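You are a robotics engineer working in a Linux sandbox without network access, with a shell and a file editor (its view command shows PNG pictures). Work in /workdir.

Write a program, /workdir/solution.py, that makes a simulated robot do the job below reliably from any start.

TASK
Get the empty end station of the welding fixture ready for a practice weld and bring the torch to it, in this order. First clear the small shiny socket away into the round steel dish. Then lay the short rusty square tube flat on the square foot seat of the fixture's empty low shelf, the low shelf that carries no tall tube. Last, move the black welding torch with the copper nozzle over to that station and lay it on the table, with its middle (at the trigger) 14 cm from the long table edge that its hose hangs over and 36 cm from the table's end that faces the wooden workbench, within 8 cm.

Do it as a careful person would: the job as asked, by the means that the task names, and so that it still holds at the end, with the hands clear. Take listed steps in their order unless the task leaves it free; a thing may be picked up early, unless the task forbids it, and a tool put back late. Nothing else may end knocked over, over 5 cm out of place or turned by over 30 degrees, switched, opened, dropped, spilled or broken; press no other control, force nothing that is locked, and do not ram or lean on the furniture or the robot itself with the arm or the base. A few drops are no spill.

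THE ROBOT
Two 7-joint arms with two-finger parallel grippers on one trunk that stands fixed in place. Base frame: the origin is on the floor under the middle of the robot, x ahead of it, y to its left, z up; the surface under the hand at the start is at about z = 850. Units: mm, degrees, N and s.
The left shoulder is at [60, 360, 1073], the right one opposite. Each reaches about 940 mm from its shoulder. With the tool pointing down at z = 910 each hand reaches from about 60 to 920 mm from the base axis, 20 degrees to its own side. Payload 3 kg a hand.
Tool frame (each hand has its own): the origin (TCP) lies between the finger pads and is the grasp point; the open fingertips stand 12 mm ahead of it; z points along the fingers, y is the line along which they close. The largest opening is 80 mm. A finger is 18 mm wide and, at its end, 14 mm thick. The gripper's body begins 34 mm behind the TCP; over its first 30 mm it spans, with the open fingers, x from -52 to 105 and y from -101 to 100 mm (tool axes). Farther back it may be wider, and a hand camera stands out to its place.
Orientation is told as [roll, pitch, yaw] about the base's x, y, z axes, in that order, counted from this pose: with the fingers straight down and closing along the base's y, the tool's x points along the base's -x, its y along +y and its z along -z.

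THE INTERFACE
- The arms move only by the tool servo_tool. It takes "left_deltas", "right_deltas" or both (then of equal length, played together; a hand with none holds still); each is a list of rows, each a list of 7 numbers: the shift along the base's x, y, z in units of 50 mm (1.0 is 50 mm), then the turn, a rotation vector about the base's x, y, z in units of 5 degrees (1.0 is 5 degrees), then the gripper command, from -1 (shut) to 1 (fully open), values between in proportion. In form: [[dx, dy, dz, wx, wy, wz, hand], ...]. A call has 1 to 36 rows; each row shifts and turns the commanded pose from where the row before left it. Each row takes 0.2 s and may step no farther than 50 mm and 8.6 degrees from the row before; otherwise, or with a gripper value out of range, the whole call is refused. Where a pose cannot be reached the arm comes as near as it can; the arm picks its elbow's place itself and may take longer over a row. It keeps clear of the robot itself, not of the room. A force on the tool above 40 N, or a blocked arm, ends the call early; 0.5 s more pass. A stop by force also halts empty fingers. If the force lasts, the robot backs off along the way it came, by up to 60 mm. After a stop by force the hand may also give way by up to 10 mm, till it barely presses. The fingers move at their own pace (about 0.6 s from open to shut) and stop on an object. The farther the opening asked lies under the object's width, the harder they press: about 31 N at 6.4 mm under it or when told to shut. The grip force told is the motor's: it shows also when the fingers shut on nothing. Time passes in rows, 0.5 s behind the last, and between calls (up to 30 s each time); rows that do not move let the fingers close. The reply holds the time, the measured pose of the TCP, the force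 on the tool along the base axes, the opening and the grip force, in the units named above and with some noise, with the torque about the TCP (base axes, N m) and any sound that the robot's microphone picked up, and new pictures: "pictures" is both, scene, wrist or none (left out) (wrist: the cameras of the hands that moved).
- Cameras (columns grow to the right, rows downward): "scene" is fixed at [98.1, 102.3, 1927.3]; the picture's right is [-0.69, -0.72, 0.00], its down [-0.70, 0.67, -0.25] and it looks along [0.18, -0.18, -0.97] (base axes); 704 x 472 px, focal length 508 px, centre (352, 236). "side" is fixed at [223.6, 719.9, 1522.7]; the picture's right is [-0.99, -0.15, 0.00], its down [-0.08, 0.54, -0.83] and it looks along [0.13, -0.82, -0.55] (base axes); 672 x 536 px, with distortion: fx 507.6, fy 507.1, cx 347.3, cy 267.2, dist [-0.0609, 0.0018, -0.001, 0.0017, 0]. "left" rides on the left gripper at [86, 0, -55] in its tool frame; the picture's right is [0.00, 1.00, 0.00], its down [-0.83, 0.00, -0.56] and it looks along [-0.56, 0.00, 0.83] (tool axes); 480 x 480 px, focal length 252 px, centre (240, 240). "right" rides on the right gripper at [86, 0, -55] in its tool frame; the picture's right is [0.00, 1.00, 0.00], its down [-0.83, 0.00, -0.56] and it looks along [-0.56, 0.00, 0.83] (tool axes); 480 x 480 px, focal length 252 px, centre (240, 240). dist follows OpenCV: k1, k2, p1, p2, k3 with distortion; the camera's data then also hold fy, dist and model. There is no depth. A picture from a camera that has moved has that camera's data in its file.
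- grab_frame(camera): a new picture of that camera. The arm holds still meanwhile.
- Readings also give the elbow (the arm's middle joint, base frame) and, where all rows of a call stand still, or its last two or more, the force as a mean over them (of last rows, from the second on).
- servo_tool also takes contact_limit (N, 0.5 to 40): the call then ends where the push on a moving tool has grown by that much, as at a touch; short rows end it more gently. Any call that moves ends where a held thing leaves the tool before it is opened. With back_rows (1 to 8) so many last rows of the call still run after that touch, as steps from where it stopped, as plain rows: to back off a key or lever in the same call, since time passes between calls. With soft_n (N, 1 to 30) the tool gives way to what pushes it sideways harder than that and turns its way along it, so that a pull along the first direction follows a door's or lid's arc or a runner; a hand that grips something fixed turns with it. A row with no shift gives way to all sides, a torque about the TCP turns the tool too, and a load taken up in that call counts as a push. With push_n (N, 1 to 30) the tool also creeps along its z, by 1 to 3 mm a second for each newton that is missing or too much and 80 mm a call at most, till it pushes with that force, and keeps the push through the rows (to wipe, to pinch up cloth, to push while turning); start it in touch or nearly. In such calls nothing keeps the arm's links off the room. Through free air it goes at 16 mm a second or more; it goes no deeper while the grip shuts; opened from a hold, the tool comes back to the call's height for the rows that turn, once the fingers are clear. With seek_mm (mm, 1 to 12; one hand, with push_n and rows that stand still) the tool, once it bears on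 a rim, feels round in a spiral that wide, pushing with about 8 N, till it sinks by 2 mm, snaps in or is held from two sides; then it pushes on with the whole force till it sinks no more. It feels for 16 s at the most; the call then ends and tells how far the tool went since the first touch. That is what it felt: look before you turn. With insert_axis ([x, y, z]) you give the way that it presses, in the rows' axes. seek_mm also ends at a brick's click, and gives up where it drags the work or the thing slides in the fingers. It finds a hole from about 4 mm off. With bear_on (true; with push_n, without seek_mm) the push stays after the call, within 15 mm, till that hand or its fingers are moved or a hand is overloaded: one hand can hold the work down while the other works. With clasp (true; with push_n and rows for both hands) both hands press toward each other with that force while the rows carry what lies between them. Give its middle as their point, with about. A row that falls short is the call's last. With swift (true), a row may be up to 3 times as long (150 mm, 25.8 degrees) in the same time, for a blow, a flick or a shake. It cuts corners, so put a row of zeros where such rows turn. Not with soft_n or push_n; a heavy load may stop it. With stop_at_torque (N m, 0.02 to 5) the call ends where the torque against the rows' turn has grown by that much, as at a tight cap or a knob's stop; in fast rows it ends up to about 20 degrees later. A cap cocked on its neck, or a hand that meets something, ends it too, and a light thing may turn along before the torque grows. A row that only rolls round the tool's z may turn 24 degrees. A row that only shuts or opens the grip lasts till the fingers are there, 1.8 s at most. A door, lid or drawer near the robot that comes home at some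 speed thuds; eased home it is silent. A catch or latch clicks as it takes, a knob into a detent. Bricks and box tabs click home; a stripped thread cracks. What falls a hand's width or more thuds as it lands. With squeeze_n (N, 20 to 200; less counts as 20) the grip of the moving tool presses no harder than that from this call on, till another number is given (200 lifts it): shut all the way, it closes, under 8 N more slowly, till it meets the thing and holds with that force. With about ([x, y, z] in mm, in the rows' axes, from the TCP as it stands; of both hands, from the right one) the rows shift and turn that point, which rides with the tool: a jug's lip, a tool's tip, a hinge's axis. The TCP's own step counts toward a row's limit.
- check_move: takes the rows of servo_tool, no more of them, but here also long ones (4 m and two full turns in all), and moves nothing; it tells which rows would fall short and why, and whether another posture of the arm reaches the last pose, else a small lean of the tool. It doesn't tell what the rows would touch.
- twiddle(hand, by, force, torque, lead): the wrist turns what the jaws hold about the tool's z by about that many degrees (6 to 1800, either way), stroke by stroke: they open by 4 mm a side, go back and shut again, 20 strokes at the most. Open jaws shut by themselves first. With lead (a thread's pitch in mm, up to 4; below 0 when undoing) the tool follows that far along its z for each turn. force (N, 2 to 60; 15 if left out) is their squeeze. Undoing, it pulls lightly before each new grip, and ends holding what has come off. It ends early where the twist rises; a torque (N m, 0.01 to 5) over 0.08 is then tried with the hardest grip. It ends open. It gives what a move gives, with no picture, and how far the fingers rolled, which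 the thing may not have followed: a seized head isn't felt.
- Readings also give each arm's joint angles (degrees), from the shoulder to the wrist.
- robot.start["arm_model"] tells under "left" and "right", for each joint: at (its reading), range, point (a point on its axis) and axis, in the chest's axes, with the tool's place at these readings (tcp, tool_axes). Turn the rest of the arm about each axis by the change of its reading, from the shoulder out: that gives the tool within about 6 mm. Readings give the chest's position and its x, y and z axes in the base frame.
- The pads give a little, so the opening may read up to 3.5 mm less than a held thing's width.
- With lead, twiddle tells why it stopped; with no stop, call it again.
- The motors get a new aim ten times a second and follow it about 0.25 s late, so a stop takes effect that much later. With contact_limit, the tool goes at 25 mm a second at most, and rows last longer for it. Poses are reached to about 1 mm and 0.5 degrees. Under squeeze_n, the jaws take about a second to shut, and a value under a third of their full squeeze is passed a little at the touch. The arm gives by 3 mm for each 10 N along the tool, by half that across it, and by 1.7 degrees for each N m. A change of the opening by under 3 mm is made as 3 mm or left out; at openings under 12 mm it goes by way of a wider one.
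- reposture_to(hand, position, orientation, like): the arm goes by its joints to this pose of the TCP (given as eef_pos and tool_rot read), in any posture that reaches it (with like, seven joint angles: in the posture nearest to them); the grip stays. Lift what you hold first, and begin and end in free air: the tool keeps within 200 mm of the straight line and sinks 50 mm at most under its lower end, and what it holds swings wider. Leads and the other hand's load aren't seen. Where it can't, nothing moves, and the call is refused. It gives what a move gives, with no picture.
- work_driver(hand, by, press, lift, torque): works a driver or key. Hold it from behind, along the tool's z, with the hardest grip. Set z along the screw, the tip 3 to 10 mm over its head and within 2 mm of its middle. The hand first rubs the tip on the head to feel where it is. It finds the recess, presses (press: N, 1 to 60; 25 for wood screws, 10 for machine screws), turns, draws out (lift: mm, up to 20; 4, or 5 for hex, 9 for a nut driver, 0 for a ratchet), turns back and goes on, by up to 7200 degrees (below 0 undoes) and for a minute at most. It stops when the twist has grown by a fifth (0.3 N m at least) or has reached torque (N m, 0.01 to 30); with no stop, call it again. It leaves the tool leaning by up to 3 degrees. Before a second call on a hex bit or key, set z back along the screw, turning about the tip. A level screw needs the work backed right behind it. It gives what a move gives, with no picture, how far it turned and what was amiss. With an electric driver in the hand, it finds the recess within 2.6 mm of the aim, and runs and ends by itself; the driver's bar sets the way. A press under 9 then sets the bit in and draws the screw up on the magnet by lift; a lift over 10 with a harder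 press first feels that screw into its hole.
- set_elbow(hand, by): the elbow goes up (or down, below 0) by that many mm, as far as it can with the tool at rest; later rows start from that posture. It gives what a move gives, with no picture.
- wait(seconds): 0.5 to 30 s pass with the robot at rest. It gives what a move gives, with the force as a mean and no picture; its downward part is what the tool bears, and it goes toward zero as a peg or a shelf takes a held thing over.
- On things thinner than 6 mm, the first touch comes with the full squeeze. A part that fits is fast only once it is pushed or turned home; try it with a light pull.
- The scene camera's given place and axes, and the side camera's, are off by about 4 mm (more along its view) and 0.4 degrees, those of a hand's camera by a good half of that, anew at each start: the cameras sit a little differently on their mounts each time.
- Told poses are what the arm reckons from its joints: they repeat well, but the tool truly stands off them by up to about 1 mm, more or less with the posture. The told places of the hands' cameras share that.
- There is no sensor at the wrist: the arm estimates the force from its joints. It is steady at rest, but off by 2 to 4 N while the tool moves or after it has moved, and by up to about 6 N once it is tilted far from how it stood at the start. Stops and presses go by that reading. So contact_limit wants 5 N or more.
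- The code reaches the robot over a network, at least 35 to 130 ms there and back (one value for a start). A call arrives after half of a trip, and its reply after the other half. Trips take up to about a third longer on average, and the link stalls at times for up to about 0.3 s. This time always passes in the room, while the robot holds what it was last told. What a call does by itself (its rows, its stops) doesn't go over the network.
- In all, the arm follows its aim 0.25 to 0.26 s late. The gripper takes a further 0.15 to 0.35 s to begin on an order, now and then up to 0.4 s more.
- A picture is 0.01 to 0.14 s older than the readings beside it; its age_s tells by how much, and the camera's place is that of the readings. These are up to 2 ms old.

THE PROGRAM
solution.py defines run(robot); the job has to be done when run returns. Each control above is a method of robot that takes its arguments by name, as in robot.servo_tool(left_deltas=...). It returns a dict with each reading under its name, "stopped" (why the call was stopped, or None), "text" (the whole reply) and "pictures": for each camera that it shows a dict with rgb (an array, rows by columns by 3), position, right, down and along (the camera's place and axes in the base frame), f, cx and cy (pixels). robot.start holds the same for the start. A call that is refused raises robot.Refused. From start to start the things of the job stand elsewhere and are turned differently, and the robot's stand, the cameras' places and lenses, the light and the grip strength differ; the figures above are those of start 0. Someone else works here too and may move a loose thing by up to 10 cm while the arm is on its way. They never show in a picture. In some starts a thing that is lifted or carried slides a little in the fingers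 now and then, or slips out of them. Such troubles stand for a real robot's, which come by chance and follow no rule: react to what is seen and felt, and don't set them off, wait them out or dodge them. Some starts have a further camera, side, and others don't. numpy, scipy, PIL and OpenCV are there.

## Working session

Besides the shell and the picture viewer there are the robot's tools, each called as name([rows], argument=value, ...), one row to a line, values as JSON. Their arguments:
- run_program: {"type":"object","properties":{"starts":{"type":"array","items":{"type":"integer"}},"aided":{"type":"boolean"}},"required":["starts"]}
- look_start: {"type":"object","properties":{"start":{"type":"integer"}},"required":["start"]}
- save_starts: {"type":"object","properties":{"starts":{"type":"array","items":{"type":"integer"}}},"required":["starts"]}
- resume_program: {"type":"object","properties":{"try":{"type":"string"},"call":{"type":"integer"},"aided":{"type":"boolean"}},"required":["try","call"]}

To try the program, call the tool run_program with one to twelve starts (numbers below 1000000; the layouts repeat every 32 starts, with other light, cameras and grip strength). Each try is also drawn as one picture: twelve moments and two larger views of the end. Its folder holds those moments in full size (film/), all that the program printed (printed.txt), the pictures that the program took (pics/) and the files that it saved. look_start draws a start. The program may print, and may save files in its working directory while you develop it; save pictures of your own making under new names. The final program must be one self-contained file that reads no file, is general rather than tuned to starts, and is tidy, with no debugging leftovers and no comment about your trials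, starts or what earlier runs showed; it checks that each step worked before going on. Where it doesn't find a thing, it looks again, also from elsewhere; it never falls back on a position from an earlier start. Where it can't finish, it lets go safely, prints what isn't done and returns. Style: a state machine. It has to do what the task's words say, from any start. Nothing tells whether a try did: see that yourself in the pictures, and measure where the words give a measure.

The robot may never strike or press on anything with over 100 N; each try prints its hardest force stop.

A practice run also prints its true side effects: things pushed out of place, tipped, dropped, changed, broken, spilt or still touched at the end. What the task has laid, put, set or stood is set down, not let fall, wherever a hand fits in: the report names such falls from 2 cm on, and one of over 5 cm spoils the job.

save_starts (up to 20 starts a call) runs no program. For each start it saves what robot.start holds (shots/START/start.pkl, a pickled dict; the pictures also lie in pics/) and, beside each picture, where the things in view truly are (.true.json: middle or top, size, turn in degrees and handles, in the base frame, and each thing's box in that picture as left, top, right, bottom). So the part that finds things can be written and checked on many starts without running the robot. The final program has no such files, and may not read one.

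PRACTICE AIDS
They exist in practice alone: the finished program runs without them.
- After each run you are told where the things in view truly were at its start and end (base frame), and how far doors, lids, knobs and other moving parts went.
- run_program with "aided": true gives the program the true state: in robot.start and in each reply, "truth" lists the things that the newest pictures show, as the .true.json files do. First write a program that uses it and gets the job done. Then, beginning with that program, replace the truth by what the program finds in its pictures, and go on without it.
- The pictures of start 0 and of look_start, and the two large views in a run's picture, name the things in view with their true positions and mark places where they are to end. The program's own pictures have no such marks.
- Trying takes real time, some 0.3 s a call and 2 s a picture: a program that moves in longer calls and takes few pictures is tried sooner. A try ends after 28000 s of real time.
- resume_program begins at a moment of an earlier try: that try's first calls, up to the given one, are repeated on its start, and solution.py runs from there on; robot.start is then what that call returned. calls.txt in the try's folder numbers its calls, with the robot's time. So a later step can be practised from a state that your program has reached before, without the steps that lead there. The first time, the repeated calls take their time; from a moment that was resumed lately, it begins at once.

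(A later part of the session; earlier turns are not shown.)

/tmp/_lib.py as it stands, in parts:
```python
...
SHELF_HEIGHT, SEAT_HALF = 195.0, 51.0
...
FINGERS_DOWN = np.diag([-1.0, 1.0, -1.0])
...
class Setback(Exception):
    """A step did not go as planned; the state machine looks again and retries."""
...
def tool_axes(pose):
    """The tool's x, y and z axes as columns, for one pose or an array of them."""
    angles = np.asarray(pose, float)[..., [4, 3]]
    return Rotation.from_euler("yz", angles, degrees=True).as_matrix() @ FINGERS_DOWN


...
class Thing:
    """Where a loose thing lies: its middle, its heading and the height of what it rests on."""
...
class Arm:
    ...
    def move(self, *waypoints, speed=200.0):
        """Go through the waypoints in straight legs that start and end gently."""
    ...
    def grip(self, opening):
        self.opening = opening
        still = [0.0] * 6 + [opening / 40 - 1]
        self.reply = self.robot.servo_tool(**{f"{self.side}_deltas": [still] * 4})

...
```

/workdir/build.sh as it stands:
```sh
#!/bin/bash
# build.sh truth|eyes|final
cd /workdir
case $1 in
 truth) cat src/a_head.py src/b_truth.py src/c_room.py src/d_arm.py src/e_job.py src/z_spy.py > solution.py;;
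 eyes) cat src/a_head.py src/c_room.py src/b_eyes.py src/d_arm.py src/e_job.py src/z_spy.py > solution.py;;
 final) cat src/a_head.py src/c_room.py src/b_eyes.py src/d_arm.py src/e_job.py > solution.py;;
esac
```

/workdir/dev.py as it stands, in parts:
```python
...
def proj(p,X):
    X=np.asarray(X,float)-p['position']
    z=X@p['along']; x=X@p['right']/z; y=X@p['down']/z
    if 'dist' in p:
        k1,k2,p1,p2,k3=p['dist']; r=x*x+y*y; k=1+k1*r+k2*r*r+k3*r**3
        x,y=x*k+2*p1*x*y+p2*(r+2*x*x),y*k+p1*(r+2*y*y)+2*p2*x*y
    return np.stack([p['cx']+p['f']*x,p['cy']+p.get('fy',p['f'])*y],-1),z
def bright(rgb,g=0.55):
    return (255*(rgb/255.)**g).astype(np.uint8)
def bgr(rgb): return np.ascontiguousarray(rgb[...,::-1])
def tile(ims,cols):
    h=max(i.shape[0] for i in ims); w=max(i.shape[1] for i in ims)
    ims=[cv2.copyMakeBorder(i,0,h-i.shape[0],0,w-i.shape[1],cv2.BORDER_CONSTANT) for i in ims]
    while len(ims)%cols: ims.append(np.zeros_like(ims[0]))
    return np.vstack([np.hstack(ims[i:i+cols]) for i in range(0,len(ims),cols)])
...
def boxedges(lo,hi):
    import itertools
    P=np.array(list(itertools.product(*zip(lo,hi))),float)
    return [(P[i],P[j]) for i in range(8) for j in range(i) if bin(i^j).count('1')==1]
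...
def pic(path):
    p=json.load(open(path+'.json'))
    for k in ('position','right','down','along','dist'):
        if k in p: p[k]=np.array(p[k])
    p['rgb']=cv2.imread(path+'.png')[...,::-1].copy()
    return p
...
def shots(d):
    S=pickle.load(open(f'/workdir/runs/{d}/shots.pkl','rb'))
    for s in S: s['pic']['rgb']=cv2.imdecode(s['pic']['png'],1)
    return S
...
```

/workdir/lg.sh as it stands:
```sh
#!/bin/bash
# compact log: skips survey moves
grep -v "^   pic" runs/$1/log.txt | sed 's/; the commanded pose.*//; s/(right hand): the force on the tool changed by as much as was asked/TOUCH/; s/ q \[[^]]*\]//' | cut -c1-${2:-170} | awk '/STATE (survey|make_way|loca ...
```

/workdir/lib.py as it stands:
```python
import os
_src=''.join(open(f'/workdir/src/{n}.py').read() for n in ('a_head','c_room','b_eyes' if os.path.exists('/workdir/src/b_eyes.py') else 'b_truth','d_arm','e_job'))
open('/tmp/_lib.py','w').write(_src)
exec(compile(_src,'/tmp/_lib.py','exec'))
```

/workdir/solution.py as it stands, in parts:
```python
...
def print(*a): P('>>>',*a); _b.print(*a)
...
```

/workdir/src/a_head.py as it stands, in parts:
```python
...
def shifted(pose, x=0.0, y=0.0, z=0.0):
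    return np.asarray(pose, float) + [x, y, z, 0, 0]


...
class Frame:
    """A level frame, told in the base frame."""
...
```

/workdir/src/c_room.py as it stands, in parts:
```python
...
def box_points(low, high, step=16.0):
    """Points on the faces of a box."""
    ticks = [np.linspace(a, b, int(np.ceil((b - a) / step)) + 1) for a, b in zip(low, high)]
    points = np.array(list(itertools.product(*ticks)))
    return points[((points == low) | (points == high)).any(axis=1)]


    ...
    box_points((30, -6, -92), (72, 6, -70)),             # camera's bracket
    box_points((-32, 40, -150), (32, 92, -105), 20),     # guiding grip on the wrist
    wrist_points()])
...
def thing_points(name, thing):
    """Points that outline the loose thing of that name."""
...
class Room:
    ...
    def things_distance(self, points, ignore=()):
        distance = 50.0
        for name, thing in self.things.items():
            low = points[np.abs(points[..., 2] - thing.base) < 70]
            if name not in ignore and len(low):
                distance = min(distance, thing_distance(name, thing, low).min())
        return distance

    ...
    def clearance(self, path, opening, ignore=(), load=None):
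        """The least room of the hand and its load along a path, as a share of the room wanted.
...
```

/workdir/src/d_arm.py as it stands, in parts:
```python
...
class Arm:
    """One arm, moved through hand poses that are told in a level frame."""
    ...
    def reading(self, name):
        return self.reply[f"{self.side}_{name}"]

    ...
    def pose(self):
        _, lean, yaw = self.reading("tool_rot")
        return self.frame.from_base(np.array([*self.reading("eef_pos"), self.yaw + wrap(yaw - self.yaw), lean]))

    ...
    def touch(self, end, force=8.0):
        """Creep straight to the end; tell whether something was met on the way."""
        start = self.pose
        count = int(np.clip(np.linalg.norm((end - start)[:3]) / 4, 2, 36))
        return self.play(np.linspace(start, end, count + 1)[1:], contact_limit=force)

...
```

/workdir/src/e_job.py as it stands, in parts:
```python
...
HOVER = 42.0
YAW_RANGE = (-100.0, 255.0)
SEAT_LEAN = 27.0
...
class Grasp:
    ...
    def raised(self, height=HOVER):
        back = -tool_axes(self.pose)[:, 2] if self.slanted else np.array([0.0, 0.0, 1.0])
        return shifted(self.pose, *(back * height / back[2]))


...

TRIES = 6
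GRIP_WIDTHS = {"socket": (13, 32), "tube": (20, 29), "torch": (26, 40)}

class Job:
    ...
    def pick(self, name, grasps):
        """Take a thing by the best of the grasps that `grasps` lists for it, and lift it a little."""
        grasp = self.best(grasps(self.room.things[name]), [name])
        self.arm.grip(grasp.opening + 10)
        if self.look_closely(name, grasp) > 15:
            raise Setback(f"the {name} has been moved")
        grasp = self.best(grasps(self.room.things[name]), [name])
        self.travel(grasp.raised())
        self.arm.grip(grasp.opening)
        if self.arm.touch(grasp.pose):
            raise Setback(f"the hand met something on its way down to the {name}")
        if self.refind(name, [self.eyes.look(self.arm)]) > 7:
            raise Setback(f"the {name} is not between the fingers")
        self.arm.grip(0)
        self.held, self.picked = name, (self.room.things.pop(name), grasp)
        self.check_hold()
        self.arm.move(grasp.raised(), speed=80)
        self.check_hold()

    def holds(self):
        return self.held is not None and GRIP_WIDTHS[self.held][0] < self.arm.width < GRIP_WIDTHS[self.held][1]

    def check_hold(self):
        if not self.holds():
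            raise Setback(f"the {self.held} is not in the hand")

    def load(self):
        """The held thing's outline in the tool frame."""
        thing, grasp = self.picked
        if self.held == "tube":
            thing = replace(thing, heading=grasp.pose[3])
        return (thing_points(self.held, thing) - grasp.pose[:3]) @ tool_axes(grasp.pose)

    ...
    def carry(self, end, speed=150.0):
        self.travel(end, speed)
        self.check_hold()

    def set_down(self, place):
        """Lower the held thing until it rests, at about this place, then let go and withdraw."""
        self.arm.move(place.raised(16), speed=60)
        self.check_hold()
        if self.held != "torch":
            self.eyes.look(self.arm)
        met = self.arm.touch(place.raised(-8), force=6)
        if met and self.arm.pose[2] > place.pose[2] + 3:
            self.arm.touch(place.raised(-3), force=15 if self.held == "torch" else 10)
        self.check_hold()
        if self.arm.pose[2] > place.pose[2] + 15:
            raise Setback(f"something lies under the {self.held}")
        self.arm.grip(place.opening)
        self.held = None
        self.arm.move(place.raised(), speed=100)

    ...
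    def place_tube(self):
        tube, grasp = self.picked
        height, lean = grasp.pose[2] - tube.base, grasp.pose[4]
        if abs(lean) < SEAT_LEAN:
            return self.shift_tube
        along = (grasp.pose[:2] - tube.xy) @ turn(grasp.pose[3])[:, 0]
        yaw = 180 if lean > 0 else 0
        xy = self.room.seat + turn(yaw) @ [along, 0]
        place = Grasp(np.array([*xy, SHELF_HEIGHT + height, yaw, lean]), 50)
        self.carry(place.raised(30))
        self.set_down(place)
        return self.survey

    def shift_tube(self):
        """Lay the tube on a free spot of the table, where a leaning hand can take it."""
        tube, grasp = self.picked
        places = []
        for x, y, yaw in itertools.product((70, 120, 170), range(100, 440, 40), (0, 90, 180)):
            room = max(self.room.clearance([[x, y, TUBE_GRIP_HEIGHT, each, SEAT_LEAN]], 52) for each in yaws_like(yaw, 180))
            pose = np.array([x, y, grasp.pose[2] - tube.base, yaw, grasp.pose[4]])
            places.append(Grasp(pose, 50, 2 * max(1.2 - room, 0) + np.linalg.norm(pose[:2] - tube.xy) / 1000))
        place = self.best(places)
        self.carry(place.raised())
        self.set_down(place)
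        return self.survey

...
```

```bash
cd /workdir && ./lg.sh 007_start39 150 | grep -v "cpu" | sed -n 1,42p; for n in 47 44 41; do echo == $n; ./lg.sh 007_start$n 130 | grep -E -B2 -A0 "held thing|truth (so|tu|di)" | grep -E "truth|held|right| r " | cut -c1-120| grep -E -B1 "truth|stopped" | grep -v "^--" | tail -n +4 | awk '/truth/||/stopped/' ; done
```

```text
      truth so [490.0, -141.0, 864.0] 127.0 0
      truth di [345.0, -190.0, 871.0] -92.0 0
      truth tu [378.0, 50.0, 863.0] -39.0 0
      truth to [355.0, 237.0, 868.0] 81.0 89
STATE make_way
STATE locate_table
STATE locate_seat
STATE calibrate
STATE survey
STATE pick_socket
   39 60.8 r [464.1, -140.3, 1070.1] [-0.2, 10.9, -0.1] w 55.9 F [1.1, -1.6, 1.8]  
   40 63.3 r [507.8, -171.5, 955.6] [0.3, 0.4, 29.9] w 55.9 F [-0.3, -2.8, 1.3]  
   42 64.8 r [471.7, -110.3, 956.1] [-0.1, -0.1, 30.3] w 55.9 F [1.2, -0.1, 0.9]  
   45 66.4 r [490.7, -141.1, 911.6] [-0.1, -0.1, 29.9] w 55.9 F [-0.8, -1.5, 2.0]  
   46 68.0 r [490.7, -141.0, 911.7] [-0.1, -0.1, 29.9] w 46.0 F [-0.6, -1.5, 1.9]  
   47 70.5 r [489.2, -140.7, 868.0] [-0.1, -0.1, 29.9] w 46.0 F [2.0, -0.2, 2.2]  
   49 72.4 r [489.5, -140.9, 868.3] [-0.1, -0.1, 29.9] w 18.8 F [2.2, -0.3, 2.3]  
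      truth so [490.0, -140.0, 891.0] 132.0 0
   50 74.2 r [489.5, -141.5, 911.5] [0.2, 0.2, 29.9] w 17.8 F [-0.6, -1.1, 1.4]  
STATE place_socket
      truth so [346.0, -189.0, 929.0] 132.0 0
   52 76.8 r [345.8, -189.6, 949.5] [0.2, -0.1, 30.4] w 17.8 F [0.9, -1.2, 1.5]  
      truth so [345.0, -190.0, 878.0] 132.0 0
   54 79.1 r [344.3, -190.1, 898.9] [-0.1, -0.3, 29.9] w 17.8 F [-0.7, -1.0, 2.7]  
   56 80.2 r [344.7, -189.7, 898.6] [-0.1, -0.3, 29.9] w 17.8 F [-0.6, -1.7, 4.1] stopped in row 2 TOUCH
   57 81.2 r [344.6, -189.9, 898.5] [0.1, -0.1, 29.9] w 17.7 F [-1.5, -2.2, 1.8] stopped in row 2 TOUCH
>>> place_socket: something lies under the socket
STATE recover
      truth so [344.0, -189.0, 920.0] 134.0 1
   58 83.0 r [344.4, -189.9, 940.4] [0.1, -0.1, 29.9] w 17.7 F [0.7, -1.1, 1.5]  
STATE place_socket
      truth so [345.0, -189.0, 930.0] 134.0 1
   60 84.0 r [345.0, -190.1, 950.3] [-0.3, 0.2, 29.9] w 17.7 F [1.8, -2.0, 0.4]  
      truth so [345.0, -189.0, 878.0] 134.0 1
   62 86.3 r [345.1, -190.1, 898.6] [0.1, -0.1, 29.9] w 17.7 F [0.3, -1.6, 1.1]  
   64 87.3 r [345.2, -190.0, 898.4] [0.1, -0.2, 29.9] w 17.7 F [0.4, -2.0, 2.0] stopped in row 2 TOUCH
   65 88.3 r [345.2, -190.0, 898.4] [0.1, -0.1, 29.9] w 17.6 F [0.8, -0.3, 1.4] stopped in row 2 TOUCH
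>>> place_socket: something lies under the socket
STATE recover
      truth so [345.0, -190.0, 920.0] 135.0 1
   66 90.1 r [345.0, -190.0, 940.0] [-0.3, 0.1, 29.9] w 17.6 F [-0.7, -1.1, 1.5]  
STATE place_socket
== 47
      truth so [411.0, -16.0, 906.0] -107.0 1
      truth so [445.0, -226.0, 878.0] -112.0 0
   52 78.6 r [444.8, -229.0, 950.7] [0.2, 0.1, 0.0] w 0.0 F [1.2, -0.8, -1.1] stopped in row 13 (right hand): the held t
>>> place_socket: the move was stopped (stopped in row 13 (right hand): the held thing left the tool
      truth tu [480.0, 11.0, 905.0] -104.0 0
      truth tu [406.0, 12.0, 905.0] -104.0 0
      truth tu [408.0, 24.0, 864.0] -102.0 2
   87 126.0 r [406.4, 11.5, 1011.4] [0.0, 36.2, 75.9] w 0.0 F [3.6, -1.8, -0.6] stopped in row 6 (right hand): the held 
>>> place_tube: the move was stopped (stopped in row 6 (right hand): the held thing left the tool
      truth tu [408.0, 22.0, 863.0] -102.0 0
      truth tu [415.0, 18.0, 863.0] -110.0 0
   118 168.3 r [407.9, 22.3, 910.9] [0.2, 27.1, 78.4] w 0.0 F [1.8, -1.4, -0.7] stopped in row 6 (right hand): the held 
>>> pick_tube: the move was stopped (stopped in row 6 (right hand): the held thing left the tool
      truth tu [415.0, 18.0, 906.0] -110.0 0
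      truth tu [415.0, 18.0, 1089.0] -110.0 0
      truth tu [696.0, -68.0, 1088.0] 0.0 0
      truth tu [696.0, -68.0, 1076.0] 0.0 0
      truth tu [696.0, -68.0, 1058.0] 0.0 0
== 44
      truth so [603.0, -81.0, 864.0] -157.0 0
      truth so [587.0, -81.0, 905.0] -158.0 0
      truth so [451.0, -261.0, 945.0] -158.0 0
      truth so [450.0, -261.0, 893.0] -158.0 1
      truth so [451.0, -261.0, 878.0] -158.0 0
      truth tu [405.0, -104.0, 905.0] 96.0 0
      truth tu [407.0, -107.0, 863.0] 96.0 0
   117 154.7 r [404.7, -105.0, 967.7] [0.3, 27.0, -84.1] w 0.0 F [0.9, -2.6, -5.1] stopped in row 5 (right hand): the he
>>> place_tube: the move was stopped (stopped in row 5 (right hand): the held thing left the tool
      truth tu [407.0, -107.0, 905.0] 96.0 1
      truth tu [408.0, -107.0, 1088.0] 96.0 0
      truth tu [576.0, -112.0, 1088.0] -132.0 0
      truth tu [725.0, -118.0, 1061.0] -20.0 6
   150 209.7 r [736.3, -118.2, 1093.7] [-0.3, 27.0, 172.6] w 0.0 F [0.7, 0.7, 0.2] stopped in row 25 (right hand): the h
>>> place_tube: the move was stopped (stopped in row 25 (right hand): the held thing left the tool
      truth tu [709.0, -113.0, 1085.0] -19.0 7
      truth tu [751.0, -118.0, 1074.0] 0.0 7
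      truth tu [751.0, -118.0, 1061.0] 1.0 6
      truth tu [751.0, -118.0, 1058.0] 0.0 1
== 41
      truth so [387.0, -229.0, 864.0] 22.0 0
      truth so [387.0, -229.0, 864.0] 29.0 0
      truth so [387.0, -228.0, 906.0] 29.0 1
      truth so [429.0, -436.0, 945.0] 29.0 0
      truth so [430.0, -436.0, 894.0] 30.0 0
      truth so [429.0, -436.0, 878.0] 30.0 0
      truth tu [425.0, -270.0, 906.0] -150.0 1
      truth tu [370.0, -240.0, 905.0] -90.0 1
      truth tu [369.0, -239.0, 879.0] -90.0 0
      truth tu [369.0, -239.0, 863.0] -90.0 0
      truth tu [369.0, -239.0, 905.0] -90.0 1
      truth tu [369.0, -239.0, 1087.0] -90.0 1
      truth tu [647.0, -267.0, 1087.0] 0.0 0
      truth tu [647.0, -267.0, 1074.0] 0.0 1
      truth tu [646.0, -267.0, 1058.0] 0.0 0
```

```bash
cd /workdir && sed -n 40,46p runs/007_start63/calls.txt | cut -c1-200; grep -E "^   4[23] " runs/007_start63/log.txt | cut -c1-200; cat src/a_head.py src/c_room.py src/d_arm.py > solution.py; cat >> solution.py <<'EOF'
def run(robot):
    a=Arm(robot,'right'); a.opening=56; a.frame=Frame(np.array([250.,-350,850]))
    print(a.touch(shifted(a.pose,x=60),force=8)); print(a.pose.round(1),a.reading('ft_force'),a.reading('ft_torque'),a.reading('joint angles'))
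    for c in ('scene','side','left'):
        try: robot.grab_frame(camera=c)
        except robot.Refused as e: print(e)
EOF
```

```text
40 64.8 s servo_tool
41 69.0 s servo_tool
42 71.1 s servo_tool
43 72.4 s servo_tool
44 74.0 s servo_tool
45 76.1 s servo_tool
46 77.1 s servo_tool
   42 71.1 r [416.3, -20.9, 910.2] [0.1, 6.7, 74.9] w 56.0 F [0.9, 0.6, 1.2] q [26, 8, 18, 134, -8, 44, -24]  
   43 72.4 r [453.1, -20.1, 910.6] [-0.1, 6.9, 74.7] w 56.0 F [1.1, 0.9, -0.7] q [26, 12, 16, 128, -10, 46, -26] stopped in row 4 (right hand): the force on the tool passed its limit at 40 N (the read
```

resume_program(try="007_start63", call=42)

```text
start 63: the program ran to its end; ended at 74 s after 4 calls; force stops 0; side effects: fixture is still touched; picture: runs/008_start63/film.png
truly, at the start (base frame, mm): socket middle [492.0, -17.0, 864.0], turned -1.0 degrees; steel parts dish middle [375.0, -200.0, 871.0], turned -10.0 degrees; rusty tube end middle [378.0, -67.0, 863.0], turned 39.0 degrees; left foot seat top [646.0, -118.0, 1045.0], turned 90.0 degrees; welding torch middle [350.0, 130.0, 868.0], turned 77.0 degrees; welding table rear corner top [385.0, -140.0, 850.0], turned 90.0 degrees; left push clamp plunger middle [639.0, -170.0, 1336.0], slid to 12.1 (shut -1.0, open 14.0); left push clamp lever middle [679.0, -186.0, 1336.0], turned to 98.0 degrees (shut 0.0, open 98.0); left clamp lever middle [671.0, -296.0, 1381.0], turned to -0.0 degrees (shut 0.0, open 58.0); left clamp bar middle [687.0, -162.0, 1381.0], turned to 0.0 degrees (shut -1.0, open 82.0); middle clamp bar middle [686.0, 162.0, 1182.0], turned to 0.0 degrees (shut -1.0, open 82.0); mitred upright middle [646.0, 419.0, 1299.0], turned -90.0 degrees; welding fixture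 middle [663.0, 152.0, 1156.0], turned 90.0 degrees; foot plate middle [641.0, 426.0, 1048.0], turned 90.0 degrees; middle clamp lever middle [822.0, 162.0, 1168.0], turned to -0.0 degrees (shut 0.0, open 58.0); knurled table bolt middle [625.0, 275.0, 862.0], turned 90.0 degrees
truly, at the end (base frame, mm): socket middle [492.0, -17.0, 864.0], turned -1.0 degrees; steel parts dish middle [375.0, -200.0, 871.0], turned -10.0 degrees; rusty tube end middle [378.0, -67.0, 863.0], turned 39.0 degrees; left foot seat top [646.0, -118.0, 1045.0], turned 90.0 degrees; welding torch middle [350.0, 130.0, 868.0], turned 77.0 degrees; welding table rear corner top [385.0, -140.0, 850.0], turned 90.0 degrees; gas nozzle middle [484.0, 9.0, 872.0], turned 77.0 degrees; knurled table bolt middle [625.0, -25.0, 862.0], turned 90.0 degrees; torch trigger middle [321.0, 154.0, 867.0], slid to -0.0 (shut 0.0, open 5.0); welding fixture middle [663.0, 152.0, 1156.0], turned 90.0 degrees; knurled table bolt middle [725.0, -75.0, 862.0], turned 90.0 degrees; knurled table bolt middle [625.0, 275.0, 862.0], turned 90.0 degrees; mitred upright middle [646.0, 419.0, 1299.0], turned -90.0 degrees; middle clamp bar middle [686.0, 162.0, 1182.0], turned to -0.0 degrees (shut -1.0, open 82.0); foot plate middle [641.0, 426.0, 1048.0], turned 90.0 degrees; knurled table bolt middle [725.0, 325.0, 862.0], turned 90.0 degrees
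truly, parts that move: left push clamp plunger slides from -1 (shut) to 14 (open) mm: 12.1 at the start, 12.1 to 12.1 on the way, 12.1 at the end; left push clamp lever turns from 0 (shut) to 98 (open) degrees: 98 at the start, 98 to 98 on the way, 98 at the end; left clamp lever turns from 0 (shut) to 58 (open) degrees: -0 at the start, -0 to -0 on the way, -0 at the end; left clamp bar turns from -1 (shut) to 82 (open) degrees: 0 at the start, 0 to 0 on the way, 0 at the end; middle clamp bar turns from -1 (shut) to 82 (open) degrees: 0 at the start, 0 to 0 on the way, -0 at the end; middle clamp lever turns from 0 (shut) to 58 (open) degrees: -0 at the start, -0 to -0 on the way, -0 at the end; torch trigger slides from 0 (shut) to 5 (open) mm: -0 at the start, -0 to -0 on the way, -0 at the end
stopped in row 12 (right hand): the force on the tool changed by as much as was asked; the commanded pose now lies on the row's line, as far along as the tool got
[203.7 328.7  60.7  74.7   6.6] [-1.5, 0.3, -0.9] [-0.25, -0.11, -0.08] [25.4, 11.6, 16.3, 129.0, -10.2, 45.6, -25.7]
```

```bash
cd /workdir && ls runs/008_start63/pics runs/008_start63/film; python -c "
from dev import *
import glob
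f=sorted(glob.glob('runs/008_start63/pics/*.png'))
cv2.imwrite('v/a.png',tile([cv2.resize(bright(cv2.imread(x),.7),None,fx=1.3,fy=1.3) for x in f],2))"
```

```text
runs/008_start63/film:
00_0s.png
01_6s.png
02_13s.png
03_29s.png
04_35s.png
05_42s.png
06_49s.png
07_55s.png
08_62s.png
09_74s.png
10_74s.png
11_74s.png

runs/008_start63/pics:
056_scene.json
056_scene.png
057_side.json
057_side.png
058_left.json
058_left.png
```

View /workdir/runs/008_start63/film.png

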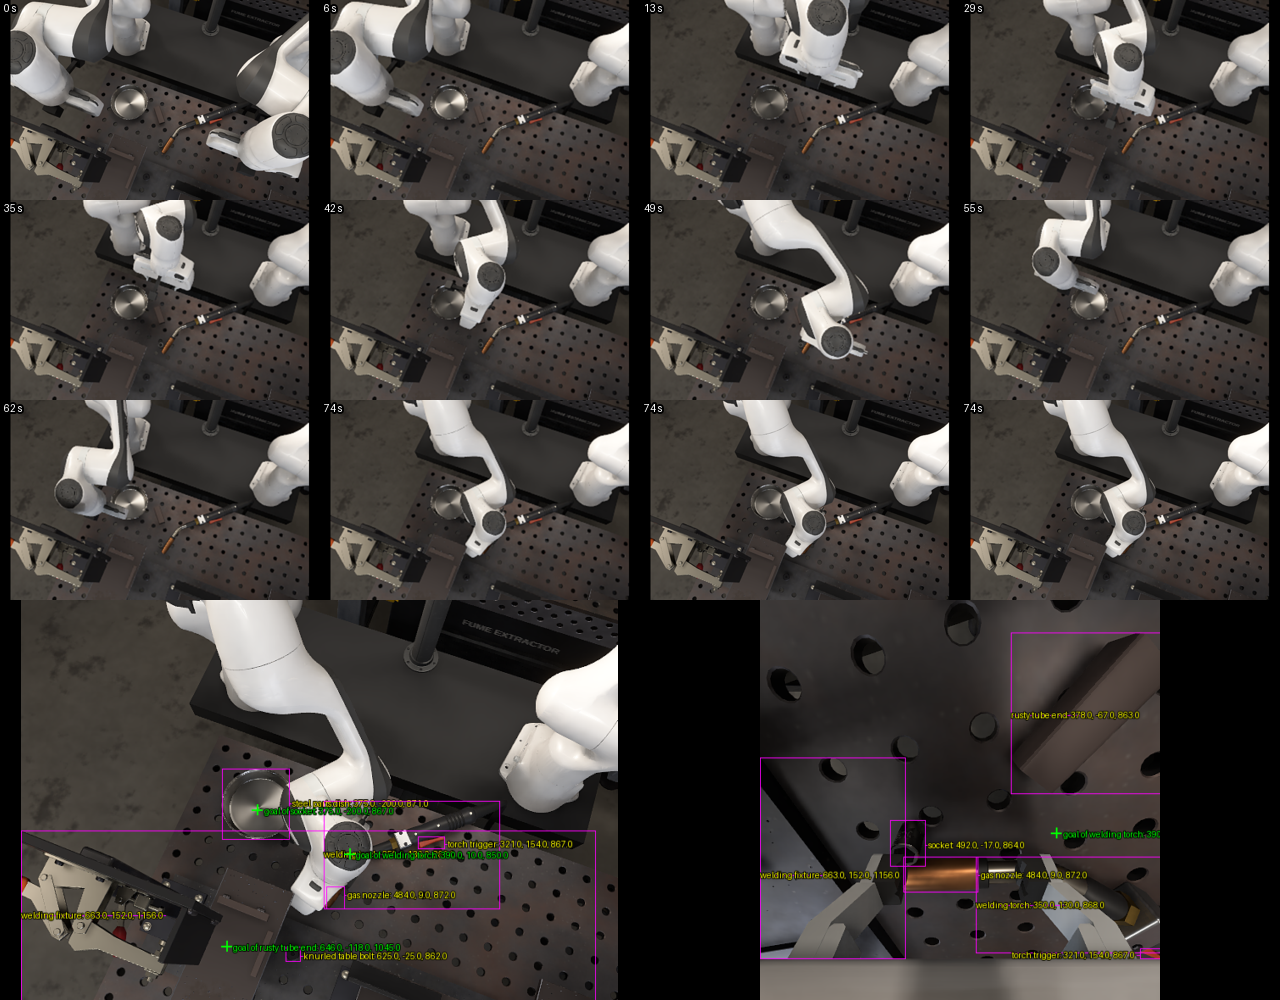

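```bash
cd /workdir && cat > t_hand.py <<'EOF'
from dev import *
from lib import *
pose=np.array([203.7+250,328.7-350,60.7+850,74.7,6.6]); R=tool_axes(pose)
ims=[]
for f in ('056_scene','057_side'):
    p=pic('runs/008_start63/pics/'+f); k=4
    im=cv2.resize(bgr(bright(p['rgb'],.7)),None,fx=k,fy=k,interpolation=cv2.INTER_CUBIC)
    for (lo,hi),col in ((((-32,-100,-158),(32,-40,-104)),(0,255,0)),(((-32,40,-150),(32,92,-105)),(0,0,255)),(((-31,-102,-100),(31,102,-62)),(255,0,0))):
        for a,b in boxedges(lo,hi):
            uv,_=proj(p,np.array([a,b])@R.T+pose[:3]); cv2.polylines(im,[np.round(uv*k+1.5).astype(np.int32)],False,col,1,cv2.LINE_AA)
    uv,_=proj(p,(R@[0,0,-130]+pose[:3])[None]); u,v=(uv[0]*k).astype(int)
    ims.append(im[max(v-350,0):v+350,max(u-400,0):u+400])
cv2.imwrite('v/a.png',tile(ims,2))
EOF
python t_hand.py
```

```text
(no output)
```

View /workdir/v/a.png

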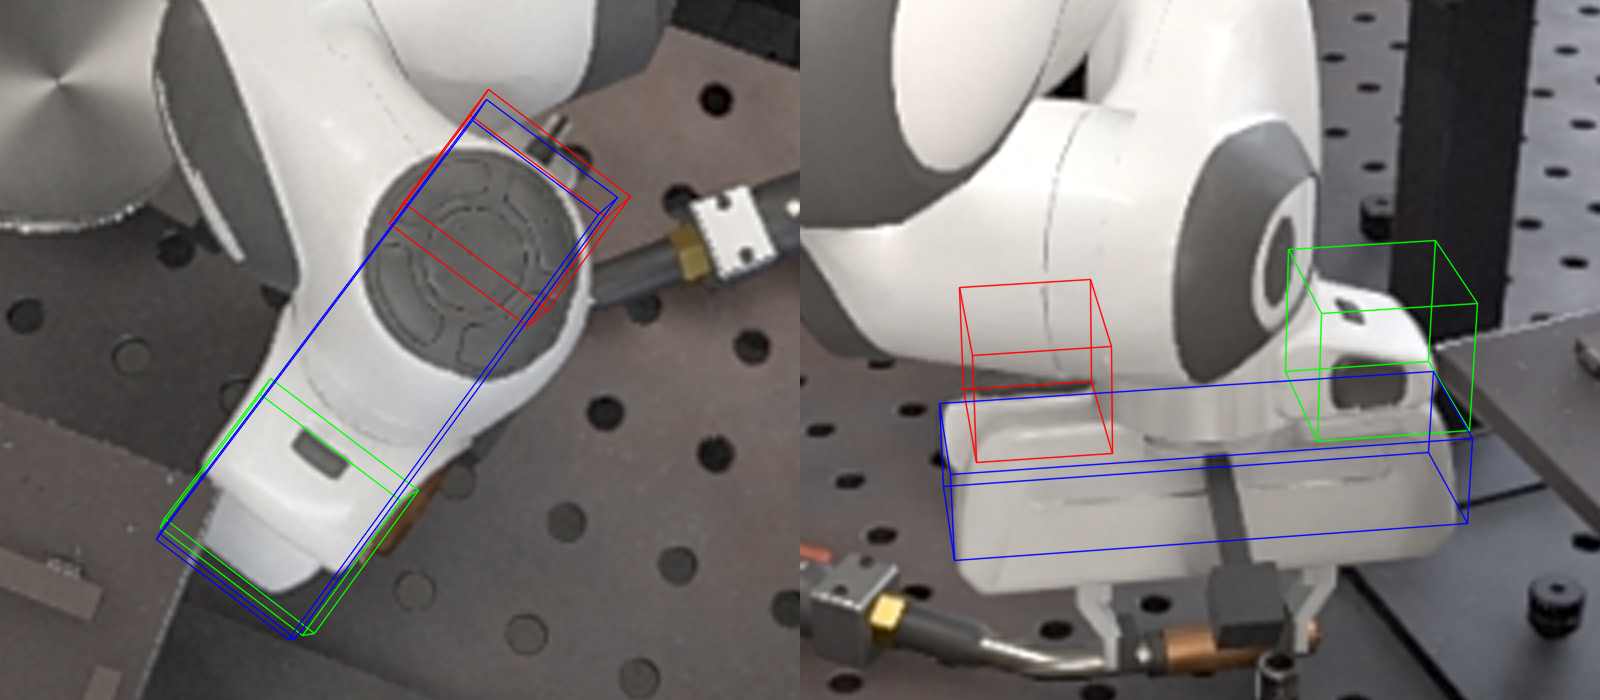

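```bash
cd /workdir && python - <<'EOF'
p='src/c_room.py'; s=open(p).read()
s=s.replace("box_points((-32, 40, -150), (32, 92, -105), 20),     #","box_points((-35, -89, -152), (35, -40, -104)),       #")
open(p,'w').write(s)
p='src/e_job.py'; s=open(p).read()
s=s.replace("""        self.check_hold()
        self.arm.move(grasp.raised(), speed=80)
        self.check_hold()

    def holds(self):
        return self.held is not None and GRIP_WIDTHS[self.held][0] < self.arm.width < GRIP_WIDTHS[self.held][1]
""","""        self.arm.move(grasp.raised(), speed=80)
        self.check_hold()

    def holds(self):
        return self.held is not None and self.arm.width > 8
""")
s=s.replace("""        self.arm.grip(0)
        self.held, self.picked""","""        self.arm.grip(0)
        if not GRIP_WIDTHS[name][0] < self.arm.width < GRIP_WIDTHS[name][1]:
            self.arm.grip(grasp.opening)
            raise Setback(f"the fingers did not close on the {name}")
        self.held, self.picked""")
s=s.replace("self.arm.move(place.raised(16), speed=60)","self.arm.move(place.raised(SLIDE + 3), speed=60)")
s=s.replace("place.pose[2] + 15:","place.pose[2] + SLIDE + 1:")
s=s.replace("TRIES = 6\n","TRIES = 8\nSLIDE = 23.0    # how far a thing may sag in the fingers and still be held\n")
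s=s.replace("""        self.carry(place.raised(30))
        self.set_down(place)""","""        if self.arm.pose[2] < SHELF_HEIGHT:
            spot = self.clear_spot()
            self.carry(np.array([*spot, *self.arm.pose[2:]]))
            self.carry(np.array([*spot, *place.raised(36)[2:]]))
        self.carry(place.raised(36))
        self.set_down(place)""")
s=s.replace("""    def shift_tube(self):""","""    def clear_spot(self):
        \"\"\"A place in front of the shelf with bare table under it, to lift the tube over.\"\"\"
        def merit(xy):
            bare = self.room.things_distance(thing_points("tube", Thing(xy)))
            roomy = self.room.clearance([[*xy, *self.arm.pose[2:]]], self.arm.width, load=self.load())
            return bare + 60 * min(roomy, 1) - abs(xy[1] - self.room.seat[1]) / 4

        return max((self.room.seat + step for step in itertools.product((-230, -260), (0, 30, -30, 60, 90))), key=merit)

    def shift_tube(self):""")
open(p,'w').write(s)
EOF
python cover.py socket 1 | head -12; ./build.sh truth
python -c "
from dev import *
ims=[]
for n in (4,41,56,63,47,39,35,44):
    S=shots('007_start%d'%n)
    for i in (0,9,13):
        im=cv2.resize(bgr(S[i]['pic']['rgb']),None,fx=.66,fy=.66,interpolation=cv2.INTER_AREA); cv2.putText(im,'%d/%d'%(n,i),(3,15),0,.5,(0,255,0),1); ims.append(im)
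    print(n,len(S),{k:v for k,v in S[0]['pic'].items() if k in('f','fy','dist','cx','cy')})
cv2.imwrite('v/a.png',tile(ims,6))"
```

```text
3 2 [287. 355.] 0 room 0.51 (array([195.,  21.]), 46, True) 7.8s
10 2 [298. 163.] 0 room 0.31 (array([  0., -21.]), 46, True) 6.5s
20 3 [ 79. 137.] 0 room 0.46 (array([-45.,   7.]), 46, False) 2.6s
24 0 [138. 369.] 0 room 0.42 (array([60.,  0.]), 46, False) 4.3s
31 0 [242. 333.] 0 room 0.17 (array([-90.,   0.]), 46, False) 3.9s
0 {-21.0: 1, -14.0: 1, -7.0: 1, 0.0: 25, 7.0: 2, 14.0: 1, 21.0: 1}
1 {-26.0: 2, -21.0: 7, -14.0: 5, -7.0: 2, 0.0: 68, 7.0: 5, 14.0: 1, 21.0: 6}
4 49 {'f': 252.4, 'cx': 240.0, 'cy': 240.0}
41 68 {'f': 252.4, 'cx': 240.0, 'cy': 240.0}
56 49 {'f': 252.4, 'cx': 240.0, 'cy': 240.0}
63 79 {'f': 252.4, 'cx': 240.0, 'cy': 240.0}
47 65 {'f': 252.4, 'cx': 240.0, 'cy': 240.0}
39 31 {'f': 252.4, 'cx': 240.0, 'cy': 240.0}
35 49 {'f': 252.4, 'cx': 240.0, 'cy': 240.0}
44 78 {'f': 252.4, 'cx': 240.0, 'cy': 240.0}
```

View /workdir/v/a.png

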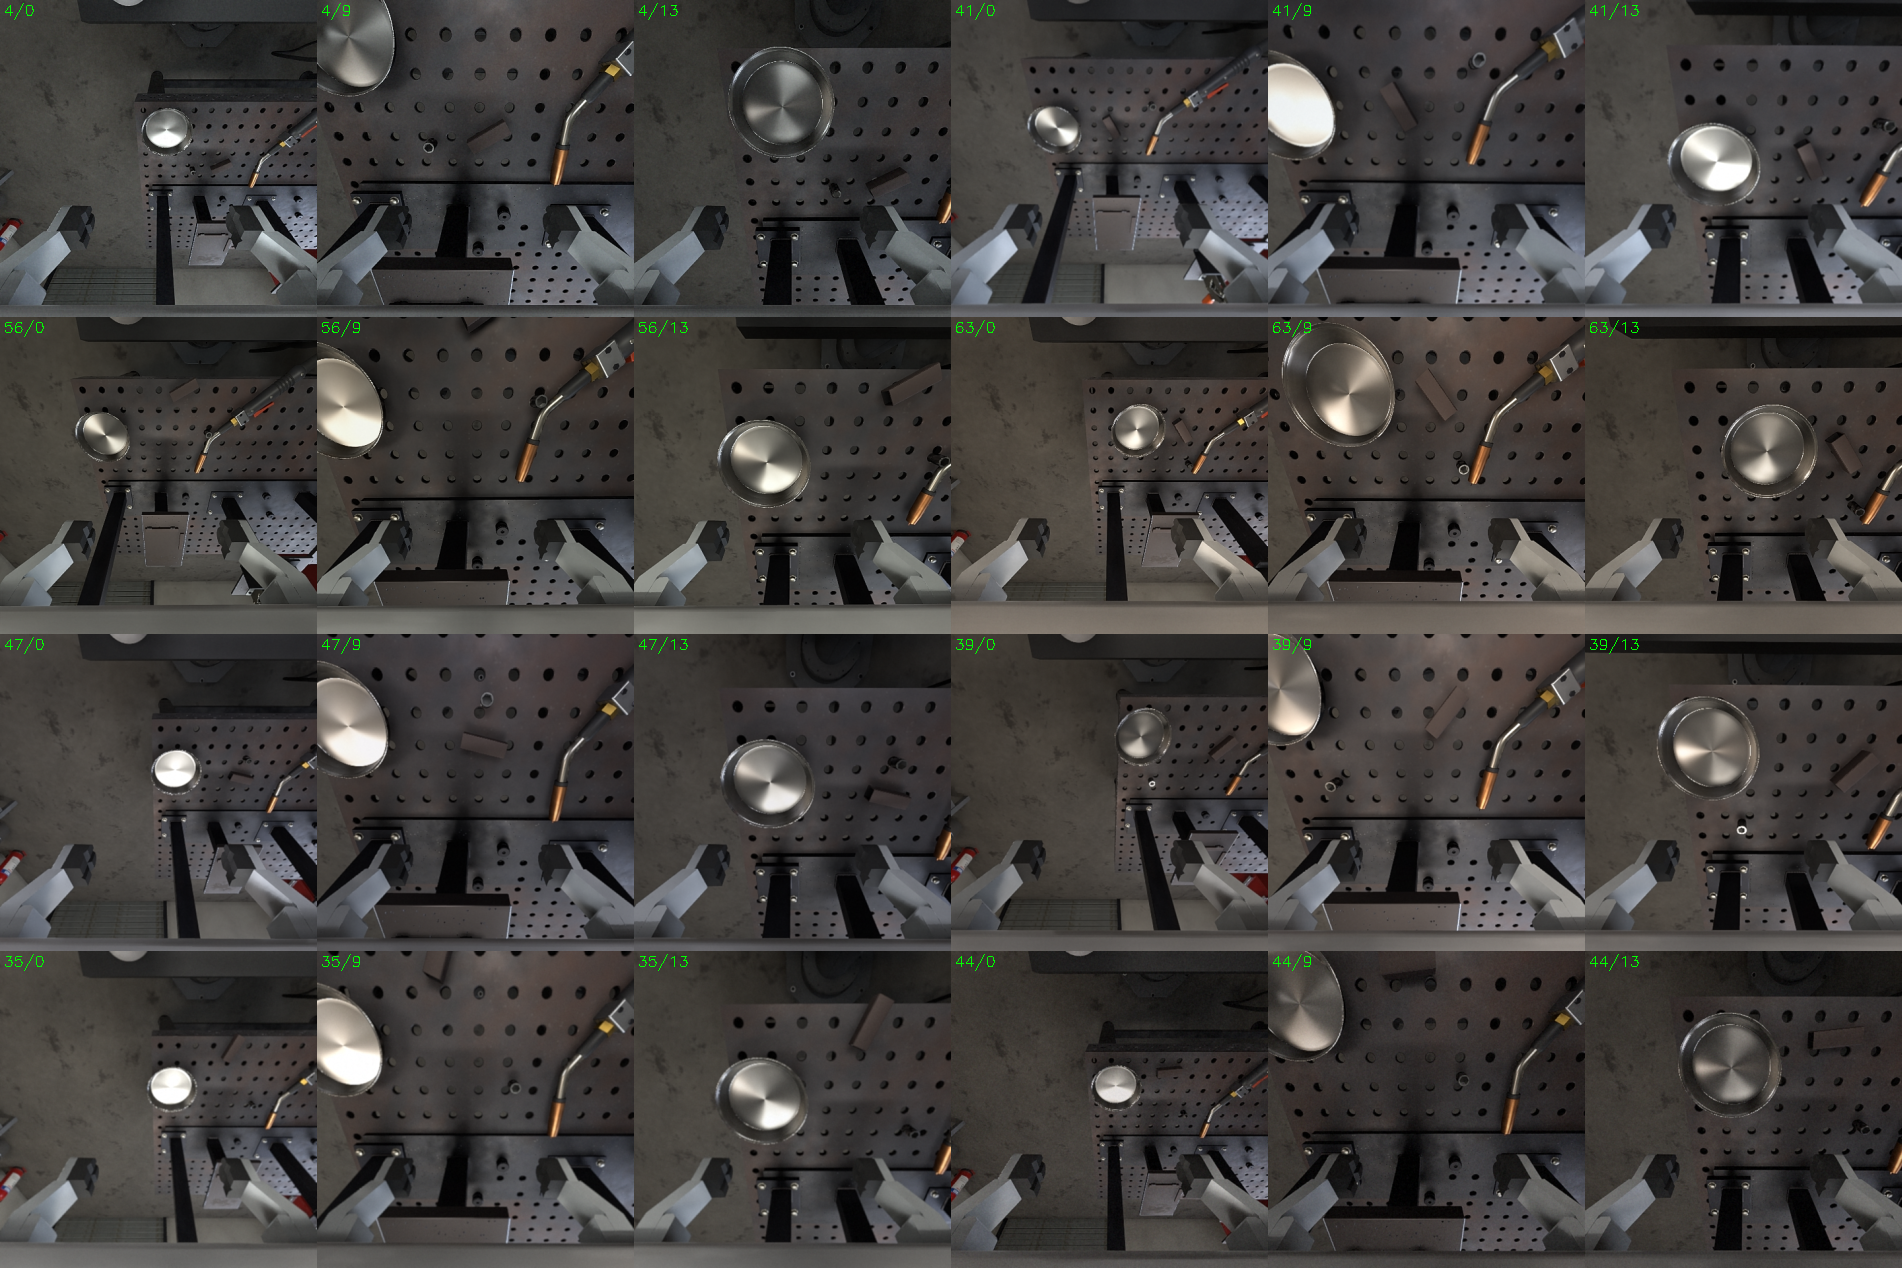

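```bash
cd /workdir && python -c "
from dev import *
from lib import *
seen=set()
for n in range(32):
    s,T,c=load(n); p=s['pictures']['right']
    R=Rotation.from_euler('xyz',s['right_tool_rot'],degrees=True).as_matrix()@FINGERS_DOWN
    seen.add((p['f'],p['cx'],p['cy'],'dist' in p,p['rgb'].shape,tuple(((p['position']-np.array(s['right_eef_pos']))@R).round()+0),tuple((p['along']@R).round(2)+0)))
for x in seen: print(x)
print(s['arm_model']['right']['range'])
"; grep -h -E " r \[" runs/007_start*/log.txt | python -c "
import sys,re,numpy as np
R=[]
for l in sys.stdin:
    m=re.findall(r'\[([^\]]*)\]',l); 
    R.append([float(x) for i in (0,1,3) for x in m[i].split(',')])
R=np.array(R); print(R[:,6:].min(0),R[:,6:].max(0))
for r in R[np.argsort(R[:,-1])][[0,5,20,60,-20,-5,-1]]: print(r)
"
```

```text
(252.4, 240.0, 240.0, False, (480, 480, 3), (np.float64(85.0), np.float64(0.0), np.float64(-55.0)), (np.float64(-0.56), np.float64(0.0), np.float64(0.83)))
(252.4, 240.0, 240.0, False, (480, 480, 3), (np.float64(86.0), np.float64(0.0), np.float64(-55.0)), (np.float64(-0.56), np.float64(0.0), np.float64(0.83)))
[[-164.0, 164.0], [-99.0, 99.0], [-164.0, 164.0], [6.0, 174.0], [-164.0, 164.0], [-33.0, 179.0], [-209.0, 119.0]]
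[ -26.  -58.  -16.   78.  -65.    1. -163.] [ 48.  40.  50. 168.  65. 108.  99.]
[ 6.4580e+02 -2.6780e+02  1.1063e+03  1.0000e-01  2.7200e+01 -1.7980e+02
  2.1000e+01 -5.0000e+00 -1.2000e+01  1.2800e+02 -1.0000e+01  3.0000e+01
 -1.6300e+02]
[ 4.9640e+02 -2.9780e+02  1.1316e+03 -2.0000e-01  2.8100e+01  1.7980e+02
  1.6000e+01 -3.5000e+01 -7.0000e+00  1.5200e+02 -1.4000e+01  3.5000e+01
 -1.6100e+02]
[ 314.8 -230.4 1070.9    0.    10.1 -179.7   29.   -58.     0.   167.
   -5.    62.  -149. ]
[ 746.2 -117.4 1106.4    0.    26.8  179.7   -4.    21.    29.    96.
  -29.    43.  -142. ]
[603.1 -80.7 869.7   0.  -20.8   0.   22.   24.    4.  125.  -39.   16.
  61. ]
[ 4.0450e+02 -1.0580e+02  1.0095e+03  2.0000e-01  2.7000e+01 -8.4100e+01
  2.6000e+01 -2.0000e+01  4.0000e+00  1.5200e+02  4.0000e+01  4.2000e+01
  8.6000e+01]
[ 4.9800e+02 -1.5420e+02  1.0708e+03 -2.0000e-01  1.0000e+01 -8.4200e+01
  1.6000e+01 -1.2000e+01  6.0000e+00  1.3300e+02  1.3000e+01  5.7000e+01
  9.9000e+01]
```

```bash
cd /workdir && sed -i 's/YAW_RANGE = (-100.0, 255.0)/YAW_RANGE = (-106.0, 262.0)/' src/e_job.py && python -c "
from dev import *
ims=[]
for n in (4,56,47,44):
    S=shots('007_start%d'%n)
    I=[i for i,s in enumerate(S) if s['tag'].startswith('p')]
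    print(n,[(i,S[i]['tag'][1]+S[i]['tag'][-3:]) for i in I])
    sel=[[i for i in I if S[i]['tag']==t][k] for t,k in (('pick_socket',0),('pick_socket',2),('pick_tube',0),('pick_tube',2),('pick_torch',0),('pick_torch',2))]
    for i in sel:
        im=cv2.resize(bgr(bright(S[i]['pic']['rgb'],.7)),None,fx=.66,fy=.66,interpolation=cv2.INTER_AREA); cv2.putText(im,'%d/%d'%(n,i),(3,15),0,.5,(0,255,0),1); ims.append(im)
cv2.imwrite('v/a.png',tile(ims,6))"
```

```text
4 [(15, 'iket'), (16, 'iket'), (17, 'iket'), (18, 'lket'), (19, 'lket'), (26, 'iube'), (27, 'iube'), (28, 'iube'), (29, 'lube'), (38, 'irch'), (39, 'irch'), (40, 'irch')]
56 [(15, 'iket'), (16, 'iket'), (17, 'iket'), (18, 'lket'), (19, 'lket'), (26, 'iube'), (27, 'iube'), (28, 'iube'), (29, 'lube'), (38, 'irch'), (39, 'irch'), (40, 'irch')]
47 [(15, 'iket'), (16, 'iket'), (17, 'iket'), (24, 'iube'), (25, 'iube'), (26, 'iube'), (33, 'iube'), (34, 'iube'), (35, 'iube'), (42, 'iube'), (43, 'iube'), (44, 'iube'), (45, 'lube'), (54, 'irch'), (55, 'irch'), (56, 'irch')]
44 [(15, 'iket'), (16, 'iket'), (17, 'iket'), (24, 'iket'), (25, 'iket'), (26, 'iket'), (27, 'lket'), (28, 'lket'), (35, 'iube'), (36, 'iube'), (37, 'iube'), (44, 'iube'), (45, 'iube'), (46, 'iube'), (55, 'iube'), (56, 'iube'), (57, 'iube'), (58, 'lube'), (67, 'irch'), (68, 'irch'), (69, 'irch')]
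```

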